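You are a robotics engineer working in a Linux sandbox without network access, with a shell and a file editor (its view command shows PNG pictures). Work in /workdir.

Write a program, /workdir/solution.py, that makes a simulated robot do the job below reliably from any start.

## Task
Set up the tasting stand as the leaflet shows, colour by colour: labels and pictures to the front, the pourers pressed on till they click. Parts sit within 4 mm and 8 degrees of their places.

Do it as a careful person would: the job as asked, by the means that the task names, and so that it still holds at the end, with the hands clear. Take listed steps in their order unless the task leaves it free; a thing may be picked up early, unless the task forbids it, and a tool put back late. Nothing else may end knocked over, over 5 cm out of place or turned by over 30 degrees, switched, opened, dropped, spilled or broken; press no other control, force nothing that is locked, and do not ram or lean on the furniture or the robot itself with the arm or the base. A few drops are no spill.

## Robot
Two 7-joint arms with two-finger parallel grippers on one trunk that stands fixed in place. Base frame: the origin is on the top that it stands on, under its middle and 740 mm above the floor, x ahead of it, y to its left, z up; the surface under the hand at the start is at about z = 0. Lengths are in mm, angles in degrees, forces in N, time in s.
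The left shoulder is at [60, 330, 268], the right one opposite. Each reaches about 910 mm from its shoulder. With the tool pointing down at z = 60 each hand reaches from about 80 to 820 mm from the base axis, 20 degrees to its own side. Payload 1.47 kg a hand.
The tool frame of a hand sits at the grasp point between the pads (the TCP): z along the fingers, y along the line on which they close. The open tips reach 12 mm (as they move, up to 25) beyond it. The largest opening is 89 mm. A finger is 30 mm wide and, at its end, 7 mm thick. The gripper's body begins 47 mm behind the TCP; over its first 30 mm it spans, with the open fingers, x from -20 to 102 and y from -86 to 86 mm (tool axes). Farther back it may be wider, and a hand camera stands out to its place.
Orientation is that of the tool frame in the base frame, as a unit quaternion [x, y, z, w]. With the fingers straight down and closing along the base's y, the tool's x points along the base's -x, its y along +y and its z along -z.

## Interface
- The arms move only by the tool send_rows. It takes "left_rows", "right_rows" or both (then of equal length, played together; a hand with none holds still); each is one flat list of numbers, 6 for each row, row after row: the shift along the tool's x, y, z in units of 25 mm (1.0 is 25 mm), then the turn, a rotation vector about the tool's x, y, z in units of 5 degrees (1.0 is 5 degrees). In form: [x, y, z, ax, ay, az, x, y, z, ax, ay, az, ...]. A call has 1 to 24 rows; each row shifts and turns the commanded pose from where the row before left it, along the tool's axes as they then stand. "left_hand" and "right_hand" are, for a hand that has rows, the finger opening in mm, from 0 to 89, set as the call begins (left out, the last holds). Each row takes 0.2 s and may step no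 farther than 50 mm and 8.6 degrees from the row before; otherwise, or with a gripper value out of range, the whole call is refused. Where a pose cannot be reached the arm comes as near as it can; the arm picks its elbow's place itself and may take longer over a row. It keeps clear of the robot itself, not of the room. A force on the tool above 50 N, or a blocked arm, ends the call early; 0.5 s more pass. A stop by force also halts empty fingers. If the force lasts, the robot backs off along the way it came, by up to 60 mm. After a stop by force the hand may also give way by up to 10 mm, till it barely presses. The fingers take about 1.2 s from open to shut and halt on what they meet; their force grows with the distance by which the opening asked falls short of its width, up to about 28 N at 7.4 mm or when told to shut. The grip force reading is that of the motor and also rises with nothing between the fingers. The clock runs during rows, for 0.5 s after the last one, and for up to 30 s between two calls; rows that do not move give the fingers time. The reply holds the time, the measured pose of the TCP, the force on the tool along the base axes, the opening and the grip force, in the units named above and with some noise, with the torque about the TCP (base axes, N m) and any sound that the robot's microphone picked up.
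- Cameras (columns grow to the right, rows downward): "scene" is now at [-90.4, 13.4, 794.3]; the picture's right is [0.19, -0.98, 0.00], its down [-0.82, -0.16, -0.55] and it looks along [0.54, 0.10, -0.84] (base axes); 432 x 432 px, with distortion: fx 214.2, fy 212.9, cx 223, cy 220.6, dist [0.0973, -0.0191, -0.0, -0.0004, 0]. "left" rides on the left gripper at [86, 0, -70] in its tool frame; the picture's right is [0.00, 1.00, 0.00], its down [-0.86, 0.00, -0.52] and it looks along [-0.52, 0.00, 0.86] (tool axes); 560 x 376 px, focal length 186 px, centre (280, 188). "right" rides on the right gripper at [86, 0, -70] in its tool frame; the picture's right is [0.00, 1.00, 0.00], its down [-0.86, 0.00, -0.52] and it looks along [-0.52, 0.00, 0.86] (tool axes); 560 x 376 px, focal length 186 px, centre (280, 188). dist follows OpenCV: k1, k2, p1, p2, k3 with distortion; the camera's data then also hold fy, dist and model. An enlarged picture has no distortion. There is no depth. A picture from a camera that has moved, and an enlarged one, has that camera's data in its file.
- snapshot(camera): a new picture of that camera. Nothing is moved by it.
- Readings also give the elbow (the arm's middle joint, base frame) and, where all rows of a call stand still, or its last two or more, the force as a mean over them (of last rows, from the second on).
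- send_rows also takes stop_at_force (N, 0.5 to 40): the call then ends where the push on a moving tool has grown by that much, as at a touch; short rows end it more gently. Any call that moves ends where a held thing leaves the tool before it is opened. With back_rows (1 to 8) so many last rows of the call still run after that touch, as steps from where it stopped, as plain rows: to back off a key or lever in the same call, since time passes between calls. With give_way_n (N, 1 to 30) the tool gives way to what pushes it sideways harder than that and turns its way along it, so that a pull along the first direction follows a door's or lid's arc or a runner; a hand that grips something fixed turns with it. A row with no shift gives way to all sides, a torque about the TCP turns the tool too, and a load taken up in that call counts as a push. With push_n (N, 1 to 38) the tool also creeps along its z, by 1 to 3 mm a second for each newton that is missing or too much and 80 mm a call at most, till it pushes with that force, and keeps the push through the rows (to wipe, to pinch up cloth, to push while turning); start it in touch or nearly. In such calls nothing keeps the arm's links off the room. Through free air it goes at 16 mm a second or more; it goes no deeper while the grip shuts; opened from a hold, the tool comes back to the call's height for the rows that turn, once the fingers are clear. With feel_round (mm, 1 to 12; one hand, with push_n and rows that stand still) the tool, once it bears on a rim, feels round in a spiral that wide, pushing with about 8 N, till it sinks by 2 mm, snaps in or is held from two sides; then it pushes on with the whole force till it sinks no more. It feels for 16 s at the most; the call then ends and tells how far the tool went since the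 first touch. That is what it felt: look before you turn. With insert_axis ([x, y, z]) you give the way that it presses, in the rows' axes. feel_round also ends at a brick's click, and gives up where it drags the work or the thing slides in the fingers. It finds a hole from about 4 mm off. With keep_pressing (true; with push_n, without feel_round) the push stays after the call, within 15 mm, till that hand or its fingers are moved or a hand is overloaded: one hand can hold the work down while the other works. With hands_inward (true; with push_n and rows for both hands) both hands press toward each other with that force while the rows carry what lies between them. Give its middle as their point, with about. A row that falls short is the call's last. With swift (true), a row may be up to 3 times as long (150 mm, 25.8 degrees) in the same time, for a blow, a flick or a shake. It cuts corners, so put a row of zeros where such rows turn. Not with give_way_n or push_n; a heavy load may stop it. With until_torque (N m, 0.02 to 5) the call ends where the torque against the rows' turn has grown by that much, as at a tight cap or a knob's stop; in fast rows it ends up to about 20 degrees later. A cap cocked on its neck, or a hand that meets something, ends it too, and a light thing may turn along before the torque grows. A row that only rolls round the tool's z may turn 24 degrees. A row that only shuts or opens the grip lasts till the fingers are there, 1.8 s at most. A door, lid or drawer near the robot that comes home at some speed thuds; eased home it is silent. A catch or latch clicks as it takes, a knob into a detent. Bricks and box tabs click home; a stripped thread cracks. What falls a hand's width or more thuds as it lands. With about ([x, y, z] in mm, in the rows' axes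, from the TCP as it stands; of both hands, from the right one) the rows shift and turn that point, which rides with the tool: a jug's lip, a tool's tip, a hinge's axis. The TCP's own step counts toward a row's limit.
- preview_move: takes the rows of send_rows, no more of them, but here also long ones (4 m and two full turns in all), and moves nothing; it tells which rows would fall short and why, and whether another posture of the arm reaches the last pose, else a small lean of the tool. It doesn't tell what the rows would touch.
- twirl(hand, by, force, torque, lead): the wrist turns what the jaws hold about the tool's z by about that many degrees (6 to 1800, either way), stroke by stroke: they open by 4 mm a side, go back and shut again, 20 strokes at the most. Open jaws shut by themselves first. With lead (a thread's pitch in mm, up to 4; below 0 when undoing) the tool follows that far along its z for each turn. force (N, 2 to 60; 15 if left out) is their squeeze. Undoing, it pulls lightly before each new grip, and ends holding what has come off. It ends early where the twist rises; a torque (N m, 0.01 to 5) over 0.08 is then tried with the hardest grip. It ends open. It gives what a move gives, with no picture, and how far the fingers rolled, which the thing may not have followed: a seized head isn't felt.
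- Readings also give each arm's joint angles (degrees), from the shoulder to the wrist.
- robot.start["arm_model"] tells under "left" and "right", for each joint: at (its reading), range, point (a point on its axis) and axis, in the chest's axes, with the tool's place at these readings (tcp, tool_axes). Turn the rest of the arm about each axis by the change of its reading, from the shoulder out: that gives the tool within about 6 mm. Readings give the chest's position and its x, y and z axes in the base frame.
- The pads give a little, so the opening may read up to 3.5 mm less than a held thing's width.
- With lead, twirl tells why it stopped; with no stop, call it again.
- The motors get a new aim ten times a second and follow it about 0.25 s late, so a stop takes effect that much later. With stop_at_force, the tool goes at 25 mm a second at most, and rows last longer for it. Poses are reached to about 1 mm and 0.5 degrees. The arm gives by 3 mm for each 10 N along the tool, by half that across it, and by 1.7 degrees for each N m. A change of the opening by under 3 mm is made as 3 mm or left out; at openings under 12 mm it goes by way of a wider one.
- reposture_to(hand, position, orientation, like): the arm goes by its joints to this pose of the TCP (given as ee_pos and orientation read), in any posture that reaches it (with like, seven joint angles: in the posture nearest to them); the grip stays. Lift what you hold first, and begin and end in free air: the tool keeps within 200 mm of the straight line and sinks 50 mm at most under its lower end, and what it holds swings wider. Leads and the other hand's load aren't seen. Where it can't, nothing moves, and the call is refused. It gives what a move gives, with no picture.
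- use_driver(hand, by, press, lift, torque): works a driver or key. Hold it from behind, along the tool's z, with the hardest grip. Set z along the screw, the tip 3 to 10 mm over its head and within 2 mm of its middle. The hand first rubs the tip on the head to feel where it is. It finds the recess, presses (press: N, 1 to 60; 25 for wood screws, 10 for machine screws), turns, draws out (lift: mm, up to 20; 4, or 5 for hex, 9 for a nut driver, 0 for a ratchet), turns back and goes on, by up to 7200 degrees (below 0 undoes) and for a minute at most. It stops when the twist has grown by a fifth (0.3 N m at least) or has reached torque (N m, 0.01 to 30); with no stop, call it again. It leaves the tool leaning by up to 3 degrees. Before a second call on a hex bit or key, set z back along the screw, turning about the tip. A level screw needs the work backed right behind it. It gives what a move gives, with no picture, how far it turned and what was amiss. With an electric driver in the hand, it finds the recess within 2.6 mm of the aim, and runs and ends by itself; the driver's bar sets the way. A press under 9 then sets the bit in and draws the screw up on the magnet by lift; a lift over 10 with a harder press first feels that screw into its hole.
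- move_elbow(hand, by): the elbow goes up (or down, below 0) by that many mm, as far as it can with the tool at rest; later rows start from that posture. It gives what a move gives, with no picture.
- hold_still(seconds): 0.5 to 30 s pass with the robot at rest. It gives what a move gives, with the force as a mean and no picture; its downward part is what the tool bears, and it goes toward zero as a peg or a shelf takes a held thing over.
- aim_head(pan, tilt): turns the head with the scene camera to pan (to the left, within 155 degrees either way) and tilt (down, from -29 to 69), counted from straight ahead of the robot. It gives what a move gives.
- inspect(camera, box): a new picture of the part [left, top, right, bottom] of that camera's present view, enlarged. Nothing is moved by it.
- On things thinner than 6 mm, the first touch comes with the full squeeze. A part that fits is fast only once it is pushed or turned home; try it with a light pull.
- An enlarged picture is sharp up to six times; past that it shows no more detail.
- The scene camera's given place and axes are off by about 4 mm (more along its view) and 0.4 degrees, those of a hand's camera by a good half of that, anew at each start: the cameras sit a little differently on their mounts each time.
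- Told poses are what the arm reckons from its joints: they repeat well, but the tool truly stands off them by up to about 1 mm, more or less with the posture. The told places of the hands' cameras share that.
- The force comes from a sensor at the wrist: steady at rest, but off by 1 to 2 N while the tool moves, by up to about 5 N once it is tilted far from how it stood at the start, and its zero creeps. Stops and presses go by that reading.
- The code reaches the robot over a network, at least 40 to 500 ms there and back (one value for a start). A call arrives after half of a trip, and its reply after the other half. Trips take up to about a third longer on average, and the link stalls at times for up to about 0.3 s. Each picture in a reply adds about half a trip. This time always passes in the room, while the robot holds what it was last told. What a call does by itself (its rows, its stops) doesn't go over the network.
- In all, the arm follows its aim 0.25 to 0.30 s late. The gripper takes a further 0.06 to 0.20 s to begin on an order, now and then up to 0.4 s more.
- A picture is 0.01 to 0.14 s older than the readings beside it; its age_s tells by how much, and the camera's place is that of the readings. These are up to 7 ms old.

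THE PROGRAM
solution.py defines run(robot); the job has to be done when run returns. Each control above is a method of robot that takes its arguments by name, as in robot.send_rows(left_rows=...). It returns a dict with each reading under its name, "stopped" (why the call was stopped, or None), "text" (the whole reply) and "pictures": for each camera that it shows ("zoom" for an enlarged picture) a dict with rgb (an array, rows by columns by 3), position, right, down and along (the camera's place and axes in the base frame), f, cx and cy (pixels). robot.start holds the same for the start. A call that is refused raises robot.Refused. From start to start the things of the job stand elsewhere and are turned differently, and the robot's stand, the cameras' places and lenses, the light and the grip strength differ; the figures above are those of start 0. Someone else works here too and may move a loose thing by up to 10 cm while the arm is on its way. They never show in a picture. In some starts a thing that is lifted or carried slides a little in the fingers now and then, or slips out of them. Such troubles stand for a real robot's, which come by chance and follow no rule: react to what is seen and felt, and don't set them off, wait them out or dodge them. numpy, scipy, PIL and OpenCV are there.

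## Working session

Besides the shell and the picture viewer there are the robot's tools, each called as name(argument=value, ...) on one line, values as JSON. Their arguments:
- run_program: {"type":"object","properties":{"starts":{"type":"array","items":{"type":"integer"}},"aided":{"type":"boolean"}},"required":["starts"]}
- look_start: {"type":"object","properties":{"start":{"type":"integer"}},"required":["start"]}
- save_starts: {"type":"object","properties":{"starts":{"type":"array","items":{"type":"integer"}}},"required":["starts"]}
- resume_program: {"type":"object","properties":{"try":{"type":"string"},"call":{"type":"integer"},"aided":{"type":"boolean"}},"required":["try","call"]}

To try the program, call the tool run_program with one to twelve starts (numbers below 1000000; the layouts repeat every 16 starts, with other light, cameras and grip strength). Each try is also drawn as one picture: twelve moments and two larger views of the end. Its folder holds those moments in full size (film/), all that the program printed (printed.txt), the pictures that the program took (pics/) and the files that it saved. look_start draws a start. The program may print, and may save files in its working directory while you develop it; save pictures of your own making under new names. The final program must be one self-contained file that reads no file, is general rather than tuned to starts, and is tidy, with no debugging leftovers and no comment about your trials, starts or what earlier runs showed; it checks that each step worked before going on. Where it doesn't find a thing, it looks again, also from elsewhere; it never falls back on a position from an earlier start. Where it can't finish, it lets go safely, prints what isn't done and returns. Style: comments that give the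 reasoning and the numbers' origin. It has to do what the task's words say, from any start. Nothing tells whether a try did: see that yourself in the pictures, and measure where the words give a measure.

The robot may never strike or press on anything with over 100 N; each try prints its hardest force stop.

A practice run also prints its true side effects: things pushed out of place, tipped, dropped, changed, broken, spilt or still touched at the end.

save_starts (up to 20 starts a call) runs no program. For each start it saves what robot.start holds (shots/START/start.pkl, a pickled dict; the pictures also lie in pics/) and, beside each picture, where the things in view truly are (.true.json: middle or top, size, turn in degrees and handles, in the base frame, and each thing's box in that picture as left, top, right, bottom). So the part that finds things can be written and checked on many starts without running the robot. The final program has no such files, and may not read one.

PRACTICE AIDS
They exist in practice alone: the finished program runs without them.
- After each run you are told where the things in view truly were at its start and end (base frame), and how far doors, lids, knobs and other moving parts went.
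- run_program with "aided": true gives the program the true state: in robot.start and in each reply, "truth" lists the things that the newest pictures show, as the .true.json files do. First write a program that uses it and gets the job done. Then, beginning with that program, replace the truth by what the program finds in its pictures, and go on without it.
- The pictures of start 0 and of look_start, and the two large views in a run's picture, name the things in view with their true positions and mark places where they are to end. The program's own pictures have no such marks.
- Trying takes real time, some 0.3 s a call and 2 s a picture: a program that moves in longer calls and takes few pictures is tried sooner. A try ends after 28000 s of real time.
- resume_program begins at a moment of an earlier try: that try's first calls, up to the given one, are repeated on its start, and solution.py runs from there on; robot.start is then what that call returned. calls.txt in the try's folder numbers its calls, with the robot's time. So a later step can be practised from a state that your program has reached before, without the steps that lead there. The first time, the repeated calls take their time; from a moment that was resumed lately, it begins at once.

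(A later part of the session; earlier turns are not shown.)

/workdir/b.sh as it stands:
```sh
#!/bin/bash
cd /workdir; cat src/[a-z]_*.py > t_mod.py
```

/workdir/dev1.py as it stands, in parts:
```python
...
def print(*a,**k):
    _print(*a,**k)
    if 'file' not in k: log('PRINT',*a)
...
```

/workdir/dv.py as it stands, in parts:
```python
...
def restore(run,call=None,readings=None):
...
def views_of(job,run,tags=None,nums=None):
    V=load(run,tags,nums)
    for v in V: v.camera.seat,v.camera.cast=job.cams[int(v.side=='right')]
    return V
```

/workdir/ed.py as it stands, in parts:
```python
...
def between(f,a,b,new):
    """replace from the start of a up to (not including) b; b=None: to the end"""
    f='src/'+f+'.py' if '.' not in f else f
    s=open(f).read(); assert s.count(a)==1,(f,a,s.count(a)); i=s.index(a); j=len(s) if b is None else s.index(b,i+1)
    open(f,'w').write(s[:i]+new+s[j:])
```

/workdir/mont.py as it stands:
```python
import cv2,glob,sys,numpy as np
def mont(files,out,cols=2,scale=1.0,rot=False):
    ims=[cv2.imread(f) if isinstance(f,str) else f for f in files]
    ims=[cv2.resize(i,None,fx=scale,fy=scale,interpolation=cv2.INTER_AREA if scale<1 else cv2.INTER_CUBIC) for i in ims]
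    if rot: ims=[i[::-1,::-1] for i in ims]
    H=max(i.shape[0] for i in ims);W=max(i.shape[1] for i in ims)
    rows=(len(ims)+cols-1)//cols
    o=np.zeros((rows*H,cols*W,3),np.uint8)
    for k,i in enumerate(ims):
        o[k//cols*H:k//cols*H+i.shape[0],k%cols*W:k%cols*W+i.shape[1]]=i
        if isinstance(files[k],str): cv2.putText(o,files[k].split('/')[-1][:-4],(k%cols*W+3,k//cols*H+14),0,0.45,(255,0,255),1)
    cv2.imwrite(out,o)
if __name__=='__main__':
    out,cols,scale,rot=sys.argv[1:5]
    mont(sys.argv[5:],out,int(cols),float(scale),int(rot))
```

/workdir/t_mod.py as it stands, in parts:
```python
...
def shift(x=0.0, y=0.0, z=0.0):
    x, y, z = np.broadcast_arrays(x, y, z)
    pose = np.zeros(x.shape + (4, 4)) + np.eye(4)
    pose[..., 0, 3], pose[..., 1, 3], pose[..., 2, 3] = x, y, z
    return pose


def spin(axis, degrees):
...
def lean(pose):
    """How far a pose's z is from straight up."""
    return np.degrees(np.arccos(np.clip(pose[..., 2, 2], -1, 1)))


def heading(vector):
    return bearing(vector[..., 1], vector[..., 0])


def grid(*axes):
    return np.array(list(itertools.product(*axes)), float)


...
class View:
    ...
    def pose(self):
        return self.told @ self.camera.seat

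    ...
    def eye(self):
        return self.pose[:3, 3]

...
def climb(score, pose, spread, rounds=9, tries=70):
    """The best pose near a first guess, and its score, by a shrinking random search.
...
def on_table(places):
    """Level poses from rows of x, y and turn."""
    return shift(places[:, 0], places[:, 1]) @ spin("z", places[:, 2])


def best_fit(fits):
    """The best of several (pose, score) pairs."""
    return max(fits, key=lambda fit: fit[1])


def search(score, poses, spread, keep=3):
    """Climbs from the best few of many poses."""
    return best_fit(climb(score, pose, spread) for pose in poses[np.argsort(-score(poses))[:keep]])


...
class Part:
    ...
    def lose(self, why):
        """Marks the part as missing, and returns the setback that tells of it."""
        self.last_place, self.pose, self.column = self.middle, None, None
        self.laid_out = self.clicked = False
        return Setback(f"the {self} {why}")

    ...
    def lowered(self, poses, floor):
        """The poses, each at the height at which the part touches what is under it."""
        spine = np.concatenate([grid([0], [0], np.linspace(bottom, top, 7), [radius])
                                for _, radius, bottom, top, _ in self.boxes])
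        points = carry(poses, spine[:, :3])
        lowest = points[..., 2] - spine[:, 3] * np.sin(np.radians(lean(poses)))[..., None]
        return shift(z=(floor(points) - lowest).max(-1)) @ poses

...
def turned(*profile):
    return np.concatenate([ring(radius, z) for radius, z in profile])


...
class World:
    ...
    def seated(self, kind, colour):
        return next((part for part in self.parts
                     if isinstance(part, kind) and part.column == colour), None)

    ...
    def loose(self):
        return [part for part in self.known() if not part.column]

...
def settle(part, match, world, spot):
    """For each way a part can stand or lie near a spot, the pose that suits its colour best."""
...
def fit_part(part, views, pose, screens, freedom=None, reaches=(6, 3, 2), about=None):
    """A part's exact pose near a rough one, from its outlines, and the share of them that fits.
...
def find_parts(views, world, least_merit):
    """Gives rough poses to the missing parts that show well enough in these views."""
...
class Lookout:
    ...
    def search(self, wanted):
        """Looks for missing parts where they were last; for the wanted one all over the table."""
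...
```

View /workdir/v/a.png

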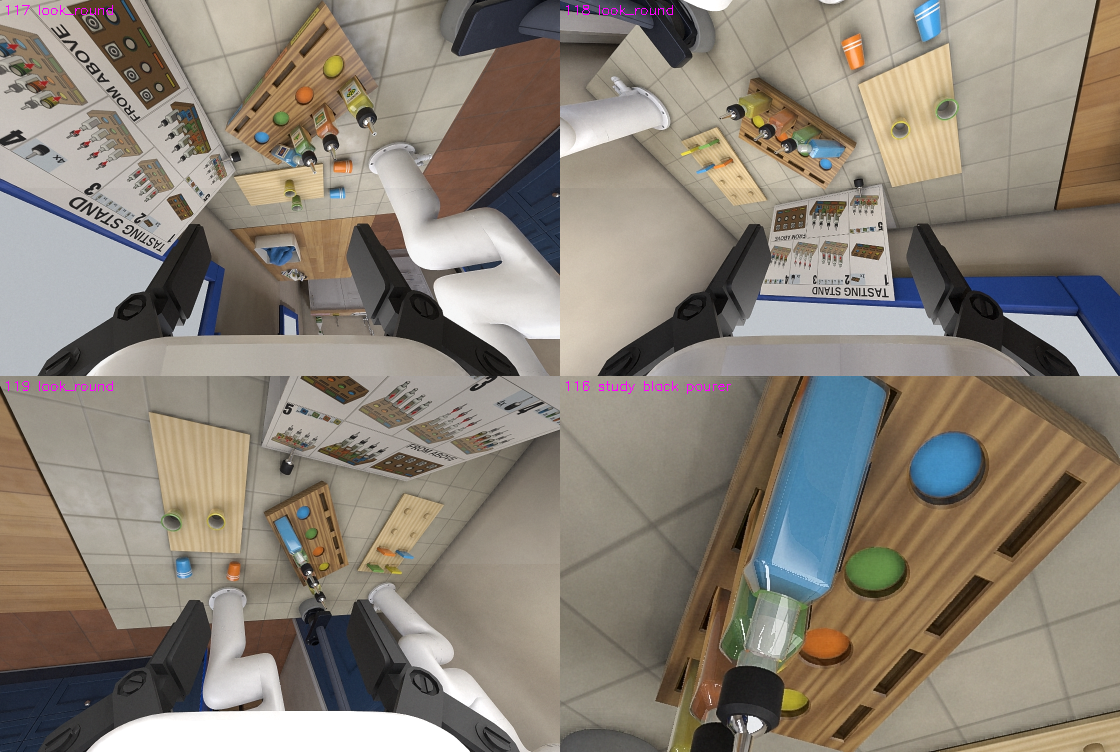

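```bash
cd /workdir; export OMP_NUM_THREADS=1; cat > /tmp/t6.py <<'E'
import sys; sys.path.insert(0,'/workdir')
from dv import *
run='027_start5'; job=restore(run,457); w=job.world; V=views_of(job,run,None,(117,118,119))
b=w.seated(Bottle,'blue'); b.lose(''); q=[p for p in w.loose() if isinstance(p,Pourer)][0]; q.lose('')
t0=time.process_time(); find_parts(V,w,0.1); print(time.process_time()-t0)
for p in (b,q): print(p,None if p.pose is None else (p.middle.round(1),lean(p.pose).round(),heading(p.pose[:,0]),np.round(p.debug,2)))
print([ (t['centre'],t['tilt']) for t in V[-1].truth.values() if t['name']=='black pourer'][-2:])
E
python /tmp/t6.py; cat > /tmp/e.py <<'E'
import sys; sys.path.insert(0,'/workdir'); from ed import *
between('e_find','def settle(','def fit_part(','''def settle(part, match, world, spot):
    """First guesses at a part's pose near a spot: standing, lying or leaning on something."""
    def resting(middles):
        return part.lowered(middles @ shift(z=-part.height / 2), world.floor)

    found = []
    for tip in (np.eye(4), *part.rests):
        level = abs(tip[2, 2]) > 0.9
        places = grid((-16, -8, 0, 8, 16), (-16, -8, 0, 8, 16),
                      range(0, max(part.symmetry, 1) if level else 360, 20))
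        middle, score = search(lambda middles: match(resting(middles)),
                               shift(*spot[:2]) @ on_table(places) @ tip,
                               (5, 5, 0, 0, 0, 9), keep=1 if level else 2)
        found.append((resting(middle), score))
    best, best_score = best_fit(found)
    leaning, score = climb(match, best, (6, 6, 8, 15, 15, 15), rounds=14)
    if score > 1.15 * best_score > 0:
        found.append((leaning, score))
    guesses = []
    # Colour alone hardly tells which end is which, nor how a square body is turned.
    for guess in [guess for guess, score in found if score > 0]:
        turns = (0, -30, -15, 15, 30, 45) if part.symmetry and lean(guess) < 55 else [0]
        guesses += list(guess @ spin("z", turns))
        if abs(lean(guess) - 90) < 6:
            end_over_end = guess @ shift(z=part.skin_top) @ spin("x", 180)
            guesses.append(part.lowered(end_over_end, world.floor))
    return guesses


''')
between('e_find','    guesses = settle(part, match, world, spot)','    poses, shares = zip(','''    guesses = settle(part, match, world, spot)
    if not guesses:
        part.debug = 0, 0
        return np.eye(4), 0.0
    if part.pose is not None:
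        guesses.append(part.pose)
''')
E
python /tmp/e.py; ./b.sh; python /tmp/t6.py
```

```text
1.7773636869999998
blue bottle (array([371.1, 194.8,  77. ]), np.float64(0.0), np.float64(34.26417351685047), array([0.29, 0.  , 0.  ]))
black pourer (array([516.9, 199.9,  16.5]), np.float64(85.0), np.float64(-11.250433726363882), array([0.77, 0.77, 0.73]))
[([369.0, 190.0, 140.0], 19), ([517.0, 202.0, 22.0], 68)]
1.7511511559999997
blue bottle (array([371.1, 194.8,  77. ]), np.float64(0.0), np.float64(34.26417351685047), array([0.29, 0.  , 0.  ]))
black pourer (array([517. , 199.8,  16.4]), np.float64(86.0), np.float64(-13.601035251406813), array([0.77, 0.77, 0.73]))
[([369.0, 190.0, 140.0], 19), ([517.0, 202.0, 22.0], 68)]
```

```bash
cd /workdir && ls && cat b.sh mk.sh && wc -l src/* && ./b.sh && ./mk.sh t_mod.py dev0.py dev1.py && wc -l solution.py
```

```text
b.sh
bh.py
bh2.py
bs.py
bv.py
cal.pkl
dev0.py
dev1.py
dv.py
e1.py
e2.py
e3.py
e4.py
e5.py
ed.py
fe.py
fit_bottle.pkl
fit_cup.pkl
fit_pourer.pkl
fit_tile.pkl
kin.py
lg.py
lib0.py
log.txt
mc.py
mk.sh
mont.py
ov.py
pics
pl.sh
rs.py
runs
shots
solution.py
src
start0
sv.py
t.py
t1.py
t2.py
t3.py
t4.py
t5.py
t6.py
t7.py
t8.py
t_mod.py
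tab.py
util.py
v
views
#!/bin/bash
cd /workdir; cat src/[a-z]_*.py > t_mod.py
#!/bin/bash
cat "$@" > solution.py
   135 src/a_base.py
   339 src/b_arm.py
   416 src/c_view.py
   303 src/d_world.py
   380 src/e_find.py
   185 src/f_plan.py
    96 src/g_body.py
   233 src/h_look.py
   233 src/i_hand.py
   132 src/j_job.py
  2452 total
2537 solution.py
```

```bash
cd /workdir && cat src/a_base.py src/b_arm.py
```

```text
"""Sets up the tasting stand as the leaflet shows: bottles, pourers, cups, tiles.

The hand cameras find the room, the stand and the parts. Each part is then taken from
above, set into its seat by feel and looked at again; one that lies is stood up on a
bare spot first. All moves are planned clear of what was seen.

Lengths are in mm, angles in degrees and forces in N. A pose is a 4 x 4 matrix in the
robot's base frame, and most helpers take whole stacks of poses.
"""
import contextlib
import functools
import itertools
import re
from collections import namedtuple

import cv2
import numpy as np
from scipy.ndimage import gaussian_filter1d
from scipy.optimize import linear_sum_assignment
from scipy.sparse.csgraph import dijkstra
from scipy.spatial.transform import Rotation

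RANDOM = np.random.default_rng(0)


class Setback(Exception):
    """A step did not work out; the caller looks again and tries anew."""


class NoWay(Setback):
    """A move could not be planned, so it was not begun."""


# ----------------------------------------------------------------------------- geometry

def shift(x=0.0, y=0.0, z=0.0):
    x, y, z = np.broadcast_arrays(x, y, z)
    pose = np.zeros(x.shape + (4, 4)) + np.eye(4)
    pose[..., 0, 3], pose[..., 1, 3], pose[..., 2, 3] = x, y, z
    return pose


def spin(axis, degrees):
    i, j = {"x": (1, 2), "y": (2, 0), "z": (0, 1)}[axis]
    angle = np.radians(degrees)
    pose = np.zeros(np.shape(angle) + (4, 4)) + np.eye(4)
    pose[..., i, i] = pose[..., j, j] = np.cos(angle)
    pose[..., j, i] = np.sin(angle)
    pose[..., i, j] = -pose[..., j, i]
    return pose


def twist(change):
    """The pose made by a shift (first three numbers) and a rotation vector (last three)."""
    change = np.asarray(change, float)
    pose = shift(*change[..., :3].T)
    pose[..., :3, :3] = Rotation.from_rotvec(change[..., 3:], degrees=True).as_matrix()
    return pose


def untwist(pose):
    return np.r_[pose[:3, 3], Rotation.from_matrix(pose[:3, :3]).as_rotvec(degrees=True)]


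def inverse(pose):
    return np.linalg.inv(pose)


def carry(pose, points):
    """Points (n x 3) given in a pose's own axes, in the axes that the pose is given in."""
    return np.asarray(points) @ np.swapaxes(pose[..., :3, :3], -1, -2) + pose[..., None, :3, 3]


def length(vectors):
    return np.linalg.norm(vectors, axis=-1)


def unit(vectors):
    return vectors / np.maximum(length(vectors), 1e-9)[..., None]


def wrap(degrees):
    return (degrees + 180) % 360 - 180


def bearing(y, x):
    return np.degrees(np.arctan2(y, x))


def lean(pose):
    """How far a pose's z is from straight up."""
    return np.degrees(np.arccos(np.clip(pose[..., 2, 2], -1, 1)))


def heading(vector):
    return bearing(vector[..., 1], vector[..., 0])


def grid(*axes):
    return np.array(list(itertools.product(*axes)), float)


def block(pose, low, high, rounding=0.0):
    """A solid box, as (middle, half size, radius of its four upright edges)."""
    low, high = np.array(low, float), np.array(high, float)
    return pose @ shift(*(low + high) / 2), (high - low) / 2, rounding


def drum(pose, radius, bottom, top):
    return block(pose, (-radius, -radius, bottom), (radius, radius, top), radius)


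def corners(solid):
    return carry(solid[0], grid((-1, 1), (-1, 1), (-1, 1)) * solid[1])


def distance(solids, points):
    """From each point (... x 3) to the nearest solid; below zero inside one."""
    into = inverse(np.array([s[0] for s in solids])).astype(np.float32)
    half = np.array([s[1] for s in solids], np.float32)[:, :, None]
    rounding = np.array([s[2] for s in solids], np.float32)[:, None]

    def join(a, b):
        return (np.sqrt(np.maximum(a, 0) ** 2 + np.maximum(b, 0) ** 2)
                + np.minimum(np.maximum(a, b), 0))

    flat = points.reshape(-1, 3).astype(np.float32)
    nearest = []
    for first in range(0, len(flat), 1000):     # in pieces that stay in the processor's cache
        out = np.abs(into[:, :3, :3] @ flat[first:first + 1000].T + into[:, :3, 3:]) - half
        across = join(out[:, 0] + rounding, out[:, 1] + rounding) - rounding
        nearest.append(join(across, out[:, 2]).min(0))
    return np.concatenate(nearest).reshape(points.shape[:-1])


# --------------------------------------------------------------------------------- arms

# The right arm as robot.start["arm_model"] gives it, with all joints turned back to zero:
# for each joint its offset from the one before and its axis. The left is its mirror image.
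SHOULDER = np.array([60.0, -330.0, 268.0])
UPPER_ARM = np.array([52.5, 0.0, 293.0])
FOREARM = np.array([-77.5, 0.0, 342.5])
WRIST_TO_TCP = np.array([-76.0, 0.0, 246.8])
JOINTS = (((0, 0, 0), "z"), ((0, 0, 0), "y"), ((0, 0, 0), "z"), (UPPER_ARM, "y"),
          (FOREARM, "z"), ((0, 0, 0), "y"), (WRIST_TO_TCP, "z"))
# The ranges, less what rows need to work in. The elbow is stretched at 23 degrees.
JOINT_LOW = np.array([-160, -105, -160, 36, -160, -86, -163])
JOINT_HIGH = np.array([160, 108, 160, 172, 160, 145, 163])
JOINT_SWEEP = np.array([10, 10, 7, 8, 4, 5, 2])     # about the mm that a degree moves the hand
FAR_LEAN = 45       # with the upper arm leaning more, travel is slow: see Arm.swing
FULL_OPEN = 89

# Balls that cover the links, measured in pictures of the arm: link, x, y, z, radius.
LINK_BALLS = np.array([
    (0, 0, 0, -268, 60), (0, 0, 0, -225, 52), (0, 0, 0, -180, 52), (0, 0, 0, -130, 54),
    (0, 0, 0, -70, 56), (1, 0, 0, 0, 58), (1, 0, 66, 0, 52), (2, 0, 75, 60, 42),
    (2, 0, 70, 117, 47), (2, 0, 0, 117, 50), (2, 0, 0, 180, 46), (3, 0, 0, 230, 47),
    (3, 40, 15, 285, 52), (4, 0, 0, 0, 48), (4, 0, -68, 0, 44), (4, -40, -70, 50, 42),
    (4, -77, -66, 100, 44), (4, -77, 0, 100, 46), (4, -77, 0, 160, 45), (4, -77, 0, 210, 45),
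    (5, 0, -35, -105, 42), (5, 0, -55, -55, 38), (5, 0, -52, 0, 42), (5, 0, 0, 0, 44),
    (6, -38, 0, -20, 44), (6, -76, 0, -20, 44), (6, -76, 0, 20, 44), (6, -76, 0, 70, 44)], float)
LINK_OF_BALL = LINK_BALLS[:, 0].astype(int)
LINK_SLACK = 8      # the links' shapes are known less well than the hand's
FOOT_SLACK = 9      # the robot keeps this much farther from its arms' feet than from other links
TRAVEL_GAP = 16     # kept from everything on the way from one place to another
LINK_RADII = LINK_BALLS[:, 4] + FOOT_SLACK * (LINK_OF_BALL == 0)
Obstacles = namedtuple("Obstacles", "things other_arm")     # two lists of solids


def fingertip(opening):
    """How far the tips reach beyond the TCP: the fingers swing on links 55 mm long."""
    return np.sqrt(55 ** 2 - (opening / 2 - 9) ** 2) - 30


def knuckles(opening):
    """The bends (x, y, z) of one finger's linkage, from the pad back to the body."""
    return np.array([(0, opening / 2 + 11, fingertip(opening) - 45),
                     (0, 46 + opening / 3, -34 - 0.38 * opening), (0, 45, -95)])


def hand_balls(opening):
    """Balls (x, y, z, radius) that cover the gripper and its camera, in the tool's axes."""
    tip, inner = fingertip(opening), opening / 2
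    near, bend, root = knuckles(opening)
    linkage = np.r_[np.linspace(near, bend, 4), np.linspace(bend, root, 4)[1:3]]
    finger = np.r_[grid((-11.5, -4, 4, 11.5), [inner + 3.5], (tip - 3.5, tip - 9), [4.2]),
                   grid((-8.5, 0, 8.5), [inner + 6.5], (tip - 17, tip - 26, tip - 34), [7]),
                   np.c_[linkage, np.full(6, 10)]]
    return np.r_[finger, finger * (1, -1, 1, 1),
                 grid((-8, 14), (-38, -19, 0, 19, 38), [-60], [13]),
                 grid([0], (-22, 22), [-90], [32]), grid([0], (-14, 14), [-125], [40]),
                 grid([-42], [0], (-90, -106), [19]),
                 [(90, 0, -81, 22), (72, 0, -95, 16), (55, 0, -108, 16)]]


def gap_of_balls(solids, poses, balls):
    return (distance(solids, carry(poses, balls[:, :3])) - balls[:, 3]).min(-1)


def sweep(change):
    return length(change * JOINT_SWEEP)


class Router:
    """Finds postures from a start to a goal that clear straight lines in joint space join."""

    def __init__(self, start, goal, gap, least_gap):
        self.ends, self.gap, self.least_gap = np.array([start, goal]), gap, least_gap
        self.end_gaps = gap(self.ends)

    def clear_part(self, a, b):
        """The postures along a line as far as it is clear, and whether that is all of it."""
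        line = np.linspace(a, b, int(sweep(b - a) / 16) + 3)
        for first in range(0, len(line), 20):
            piece = line[first:first + 20]
            # An end may lie close to something, so the gap asked for grows with the way from it.
            asked = (self.end_gaps - 2 + 0.08 * sweep(piece[:, None] - self.ends)).min(1)
            blocked = self.gap(piece) < np.minimum(asked, self.least_gap)
            if blocked.any():
                return line[:first + blocked.argmax()], False
        return line, True

    def through(self, stops):
        """The shortest clear route by way of some of these stops, or None."""
        nodes = np.array([*self.ends, *stops])
        costs = sweep(nodes[:, None] - nodes) + 250     # a halt takes as long as 250 mm of way
        is_clear = functools.cache(lambda a, b: self.clear_part(nodes[a], nodes[b])[1])
        while (onward := dijkstra(costs, indices=1, return_predecessors=True)[1])[0] >= 0:
            way = [0]
            while way[-1] != 1 and is_clear(*sorted((way[-1], onward[way[-1]]))):
                way.append(onward[way[-1]])
            if way[-1] == 1:
                return list(nodes[way[1:]])
            costs[way[-1], onward[way[-1]]] = costs[onward[way[-1]], way[-1]] = 0  # struck out
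        return None

    def explore(self):
        """Stops that join the ends, found by growing a tree of clear lines from each."""
        def grow(tree, toward):
            branch = min(tree, key=lambda branch: sweep(branch[-1] - toward))
            line, whole = self.clear_part(branch[-1], toward)
            if whole or len(line) > 4:
                tree.append(branch + [toward if whole else line[len(line) * 2 // 3]])
            return whole

        trees = [[[end]] for end in self.ends]
        for number in range(600):
            one, other = trees[::1 if number % 2 else -1]
            around = one[RANDOM.integers(len(one))][-1]
            grow(one, (around + RANDOM.normal(size=7) * 30).clip(JOINT_LOW, JOINT_HIGH))
            if grow(other, one[-1][-1]):
                return one[-1][1:] + other[-1][1:-1]
        return []


class Link:
    """The robot's controls, with the newest readings kept."""

    def __init__(self, robot):
        self.robot = robot
        self.readings = dict(robot.start)
        self.clicks = 0     # how many have been heard

    def call(self, control, **arguments):
        try:
            reply = getattr(self.robot, control)(**arguments)
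        except self.robot.Refused as refusal:
            raise NoWay(f"{control} was refused: {refusal}") from None
        self.readings.update(reply)
        self.clicks += bool(re.search(r"heard:.*(snap|click)", reply["text"]))
        return reply


class Arm:
    """One arm: its kinematics, its clearance from things, and its moves."""

    def __init__(self, link, side):
        self.link, self.side = link, side
        self.mirror = np.diag([1.0, -1.0 if side == "left" else 1.0, 1.0, 1.0])
        self.shoulder = self.mirror[:3, :3] @ SHOULDER
        self.load = None            # the part in the fingers ...
        self.hold = np.eye(4)       # ... and its pose in the tool's axes

    def reading(self, name):
        return np.array(self.link.readings[f"{self.side}_{name}"], float)

    @property
    def joints(self):
        return self.reading("joint angles")

    @property
    def opening(self):
        return float(self.reading("grip_width").clip(0, FULL_OPEN))

    @property
    def tool(self):
        pose = shift(*self.reading("ee_pos"))
        pose[:3, :3] = Rotation.from_quat(self.reading("orientation")).as_matrix()
        return pose

    def frames(self, postures):
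        """The poses of the foot, the six links and the tool (n x 8 x 4 x 4)."""
        frames = [np.broadcast_to(self.mirror @ shift(*SHOULDER), (len(postures), 4, 4))]
        for (offset, axis), angles in zip(JOINTS, np.transpose(postures)):
            frames.append(frames[-1] @ shift(*offset) @ spin(axis, angles))
        frames[-1] = frames[-1] @ spin("z", 180) @ self.mirror
        return np.stack(frames, 1)

    def postures(self, tool):
        """Joint angles that put the tool at a pose; rows of NaN where there are none.

        The last joint is the free choice. It is stepped away from the two values that lay
        the arm in one plane; the distance from shoulder to wrist then fixes the elbow, and
        the rest follows. The same row means the same kind of posture for nearby poses.
        """
        flange = self.mirror @ tool @ self.mirror @ spin("z", 180)
        shoulder = carry(inverse(flange), [SHOULDER])
        swivels = np.array([0, 3, -3, 7, -7, 13, -13, 21, -21, 32, -32, 46, -46, 65, -65])
        swivel, side, wrist_way, shoulder_way = grid(swivels, (0, 180), (1, -1), (1, -1)).T
        q7 = swivel + side - bearing(shoulder[0, 1], shoulder[0, 0])
        reach = -(carry(spin("z", q7), shoulder)[:, 0] + WRIST_TO_TCP)
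        upper, fore = length(UPPER_ARM), length(FOREARM)
        stretched = bearing(*UPPER_ARM[::2]) - bearing(*FOREARM[::2])
        with np.errstate(invalid="ignore", divide="ignore"):
            cosine = (length(reach) ** 2 - upper ** 2 - fore ** 2) / (2 * upper * fore)
            q4 = stretched + np.degrees(np.arccos(cosine))
            bent = carry(spin("y", -q4), [UPPER_ARM])[:, 0] + FOREARM
            sine = -reach[:, 1] / bent[:, 0]
            cosine = wrist_way * np.sqrt(1 - sine ** 2)
            q5 = bearing(sine, cosine)
            q6 = bearing(bent[:, 0] * cosine, bent[:, 2]) - bearing(reach[:, 0], reach[:, 2])
            rest = flange @ spin("z", -q7) @ spin("y", -q6) @ spin("z", -q5) @ spin("y", -q4)
            q1 = bearing(shoulder_way * rest[:, 1, 2], shoulder_way * rest[:, 0, 2])
            q3 = bearing(shoulder_way * rest[:, 2, 1], -shoulder_way * rest[:, 2, 0])
            found = wrap(np.stack([q1, shoulder_way * lean(rest), q3, q4, q5, q6, q7], 1))
        found[~((found > JOINT_LOW) & (found < JOINT_HIGH)).all(1)] = np.nan
        return found

    def hand(self, opening=None):
        """Balls that cover the hand and what it holds."""
        balls = hand_balls(self.opening if opening is None else opening)
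        return balls if self.load is None else np.r_[balls, self.load.balls(self.hold)]

    def link_balls(self, frames):
        return carry(frames[:, LINK_OF_BALL], LINK_BALLS[:, None, 1:4])[:, :, 0]

    def solids(self, posture):
        """The arm in a posture, for the other arm to keep clear of."""
        frames = self.frames([posture])
        links = [drum(shift(*middle), radius, -0.9 * radius, 0.9 * radius)
                 for middle, radius in zip(self.link_balls(frames)[0], LINK_RADII)]
        return links + [block(frames[0, 7], (-55, -88, -160), (112, 88, 25), 50)]

    def gap(self, obstacles, frames, hand):
        """The clearance of the links from the things, and of links and hand from both arms."""
        links, moving = self.link_balls(frames), LINK_OF_BALL >= 2
        outer = (distance(obstacles.things, links[:, moving]) - LINK_RADII[moving]).min(1)
        balls = np.concatenate([links, carry(frames[:, 7], hand[:, :3])], 1)
        radii = np.r_[LINK_RADII, hand[:, 3]]
        other = (distance(obstacles.other_arm, balls) - radii).min(1)
        # Links that are less than three joints apart cannot meet within the joints' ranges.
        a, b = np.nonzero(np.r_[LINK_OF_BALL, [7] * len(hand)] - LINK_OF_BALL[:, None] >= 3)
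        squares = (balls ** 2).sum(2)
        apart = squares[:, a] + squares[:, b] - 2 * (links @ balls.swapaxes(1, 2))[:, a, b]
        own = (np.sqrt(apart) - radii[a] - radii[b]).min(1)
        return np.min([outer, other, own], 0) - LINK_SLACK

    def reach(self, obstacles, tools, hand):
        """The best posture at the first pose that leads on through the others, and its cost.

        The hand isn't checked against the things: that doesn't depend on the posture.
        """
        found = [self.postures(tools[0])]
        if np.isnan(found[0]).all():
            return None, np.inf
        found = np.stack(found + [self.postures(tool) for tool in tools[1:]], 1)
        found = found[(np.abs(found - found[:, :1])[..., 3:] < 65).all((1, 2))]
        # A plain posture is cheap: little twist in the links, and no joint near its stop.
        room = np.minimum(found - JOINT_LOW, JOINT_HIGH - found)
        costs = (((found / (200, 200, 80, np.inf, 110, np.inf, np.inf)) ** 2).sum(2)
                 + ((1 - room / 18).clip(0) ** 2).sum(2)).max(1)
        costs += sweep(found[:, 0] - self.joints) / 2000 + 0.4 * (abs(found[:, 0, 1]) > FAR_LEAN)
        best, order = (None, np.inf), np.argsort(costs)
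        for first in range(0, len(order), 10):      # the cheapest first, since gaps take time
            batch = order[first:first + 10]
            if costs[batch[0]] + 0.2 > best[1]:
                break
            gaps = self.gap(obstacles, self.frames(found[batch].reshape(-1, 7)), hand)
            gaps = gaps.reshape(len(batch), -1).min(1)
            totals = np.where(gaps > 8, costs[batch] + 3 * (1 - gaps / 40).clip(0) ** 2, np.inf)
            if totals.min() < best[1]:
                best = found[batch[totals.argmin()], 0], totals.min()
        return best

    def ways_out(self, posture):
        """The postures nearest to this one that have the tool higher up, or out in the open."""
        tool = self.frames([posture])[0, 7]
        to_open = self.shoulder * (1, 0.6, 1) + (320, 0, 100) - tool[:3, 3]
        choices = [self.postures(shift(*step) @ tool)
                   for step in (*grid([0], [0], (45, 100, 170)), to_open / 2, to_open)]
        return [found[np.nanargmin(sweep(found - posture))]
                for found in choices if not np.isnan(found).all()]

    def travel_gap(self, obstacles, postures):
        """The clearance of the whole arm in each posture, with the hand as it is now."""
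        frames, hand = self.frames(postures), self.hand()
        return np.minimum(self.gap(obstacles, frames, hand),
                          gap_of_balls(obstacles.things, frames[:, 7], hand))

    def route(self, obstacles, posture):
        gap = functools.partial(self.travel_gap, obstacles)
        stops = self.ways_out(self.joints) + self.ways_out(posture)
        for share, explore in ((1, False), (1, True), (0.5, True)):
            router = Router(self.joints, posture, gap, share * TRAVEL_GAP)
            if route := router.through(stops + router.explore() if explore else stops):
                return route
        raise NoWay(f"the {self.side} arm has no clear way")

    def travel(self, obstacles, posture):
        """Goes to a posture through free air. If the arm strays, it goes on in shorter strides."""
        for stride in (360, 30, 10):
            if all(self.swing(self.joints, stop, stride) for stop in self.route(obstacles, posture)):
                return
        raise NoWay(f"the {self.side} arm does not follow its way")

    def swing(self, start, goal, stride):
        """Follows a straight line in joint space, and tells whether the arm has kept to it.

        reposture_to wants flat pieces. And with the upper arm upright or leaning far,
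        it only finds the posture that is asked for from close by.
        """
        change = np.abs(goal - start).max()
        if sweep(goal - start) < 3:
            return True
        tools = self.frames(np.linspace(start, goal, 11))[:, 7]
        places = tools[:, :3, 3]
        bulge = length(places - np.linspace(places[0], places[-1], 11)).max()
        sag = places[[0, -1], 2].min() - places[:, 2].min()
        close_by = 10 if abs(goal[1]) > FAR_LEAN else 30 if abs(goal[1]) < 3 else stride
        if bulge < 130 and sag < 30 and change <= min(stride, close_by):
            with contextlib.suppress(NoWay):
                reply = self.link.call(
                    "reposture_to", hand=self.side, position=places[-1].tolist(),
                    orientation=Rotation.from_matrix(tools[-1, :3, :3]).as_quat().tolist(),
                    like=goal.tolist())
                if reply["stopped"]:
                    raise Setback(f"the {self.side} arm was {reply['stopped']}")
                asked, reached = self.link_balls(self.frames([goal, self.joints]))
                return length(asked - reached).max() < 35
        middle = (start + goal) / 2
        return change > 6 and self.swing(start, middle, stride) and self.swing(middle, goal, stride)

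    def send(self, rows, opening=None, **options):
        options[f"{self.side}_rows"] = (np.array(rows) / (25, 25, 25, 5, 5, 5)).ravel().tolist()
        if opening is not None:
            options[f"{self.side}_hand"] = float(opening)
        return self.link.call("send_rows", **options)

    def slide(self, goal, step=30, rest=0, **options):
        """Moves the tool straight to a pose by so many mm a row, then rests for some rows."""
        change = untwist(inverse(self.tool) @ goal)
        count = int(np.clip(max(length(change[:3]) / step, length(change[3:]) / 6) + 1, 1, 22))
        rows = [np.r_[change[:3] @ twist(change * i / count)[:3, :3], change[3:]] / count
                for i in range(count)]
        return self.send(rows + [np.zeros(6)] * rest, **options)

    def rise(self):
        """Lifts a hand that may be down among the parts, which stand up to 180 mm high."""
        self.slide(shift(z=np.clip(230 - self.tool[2, 3], 0, 50)) @ self.tool, step=12, rest=2)

    def set_fingers(self, opening):
        return self.send([np.zeros(6)], opening)
```

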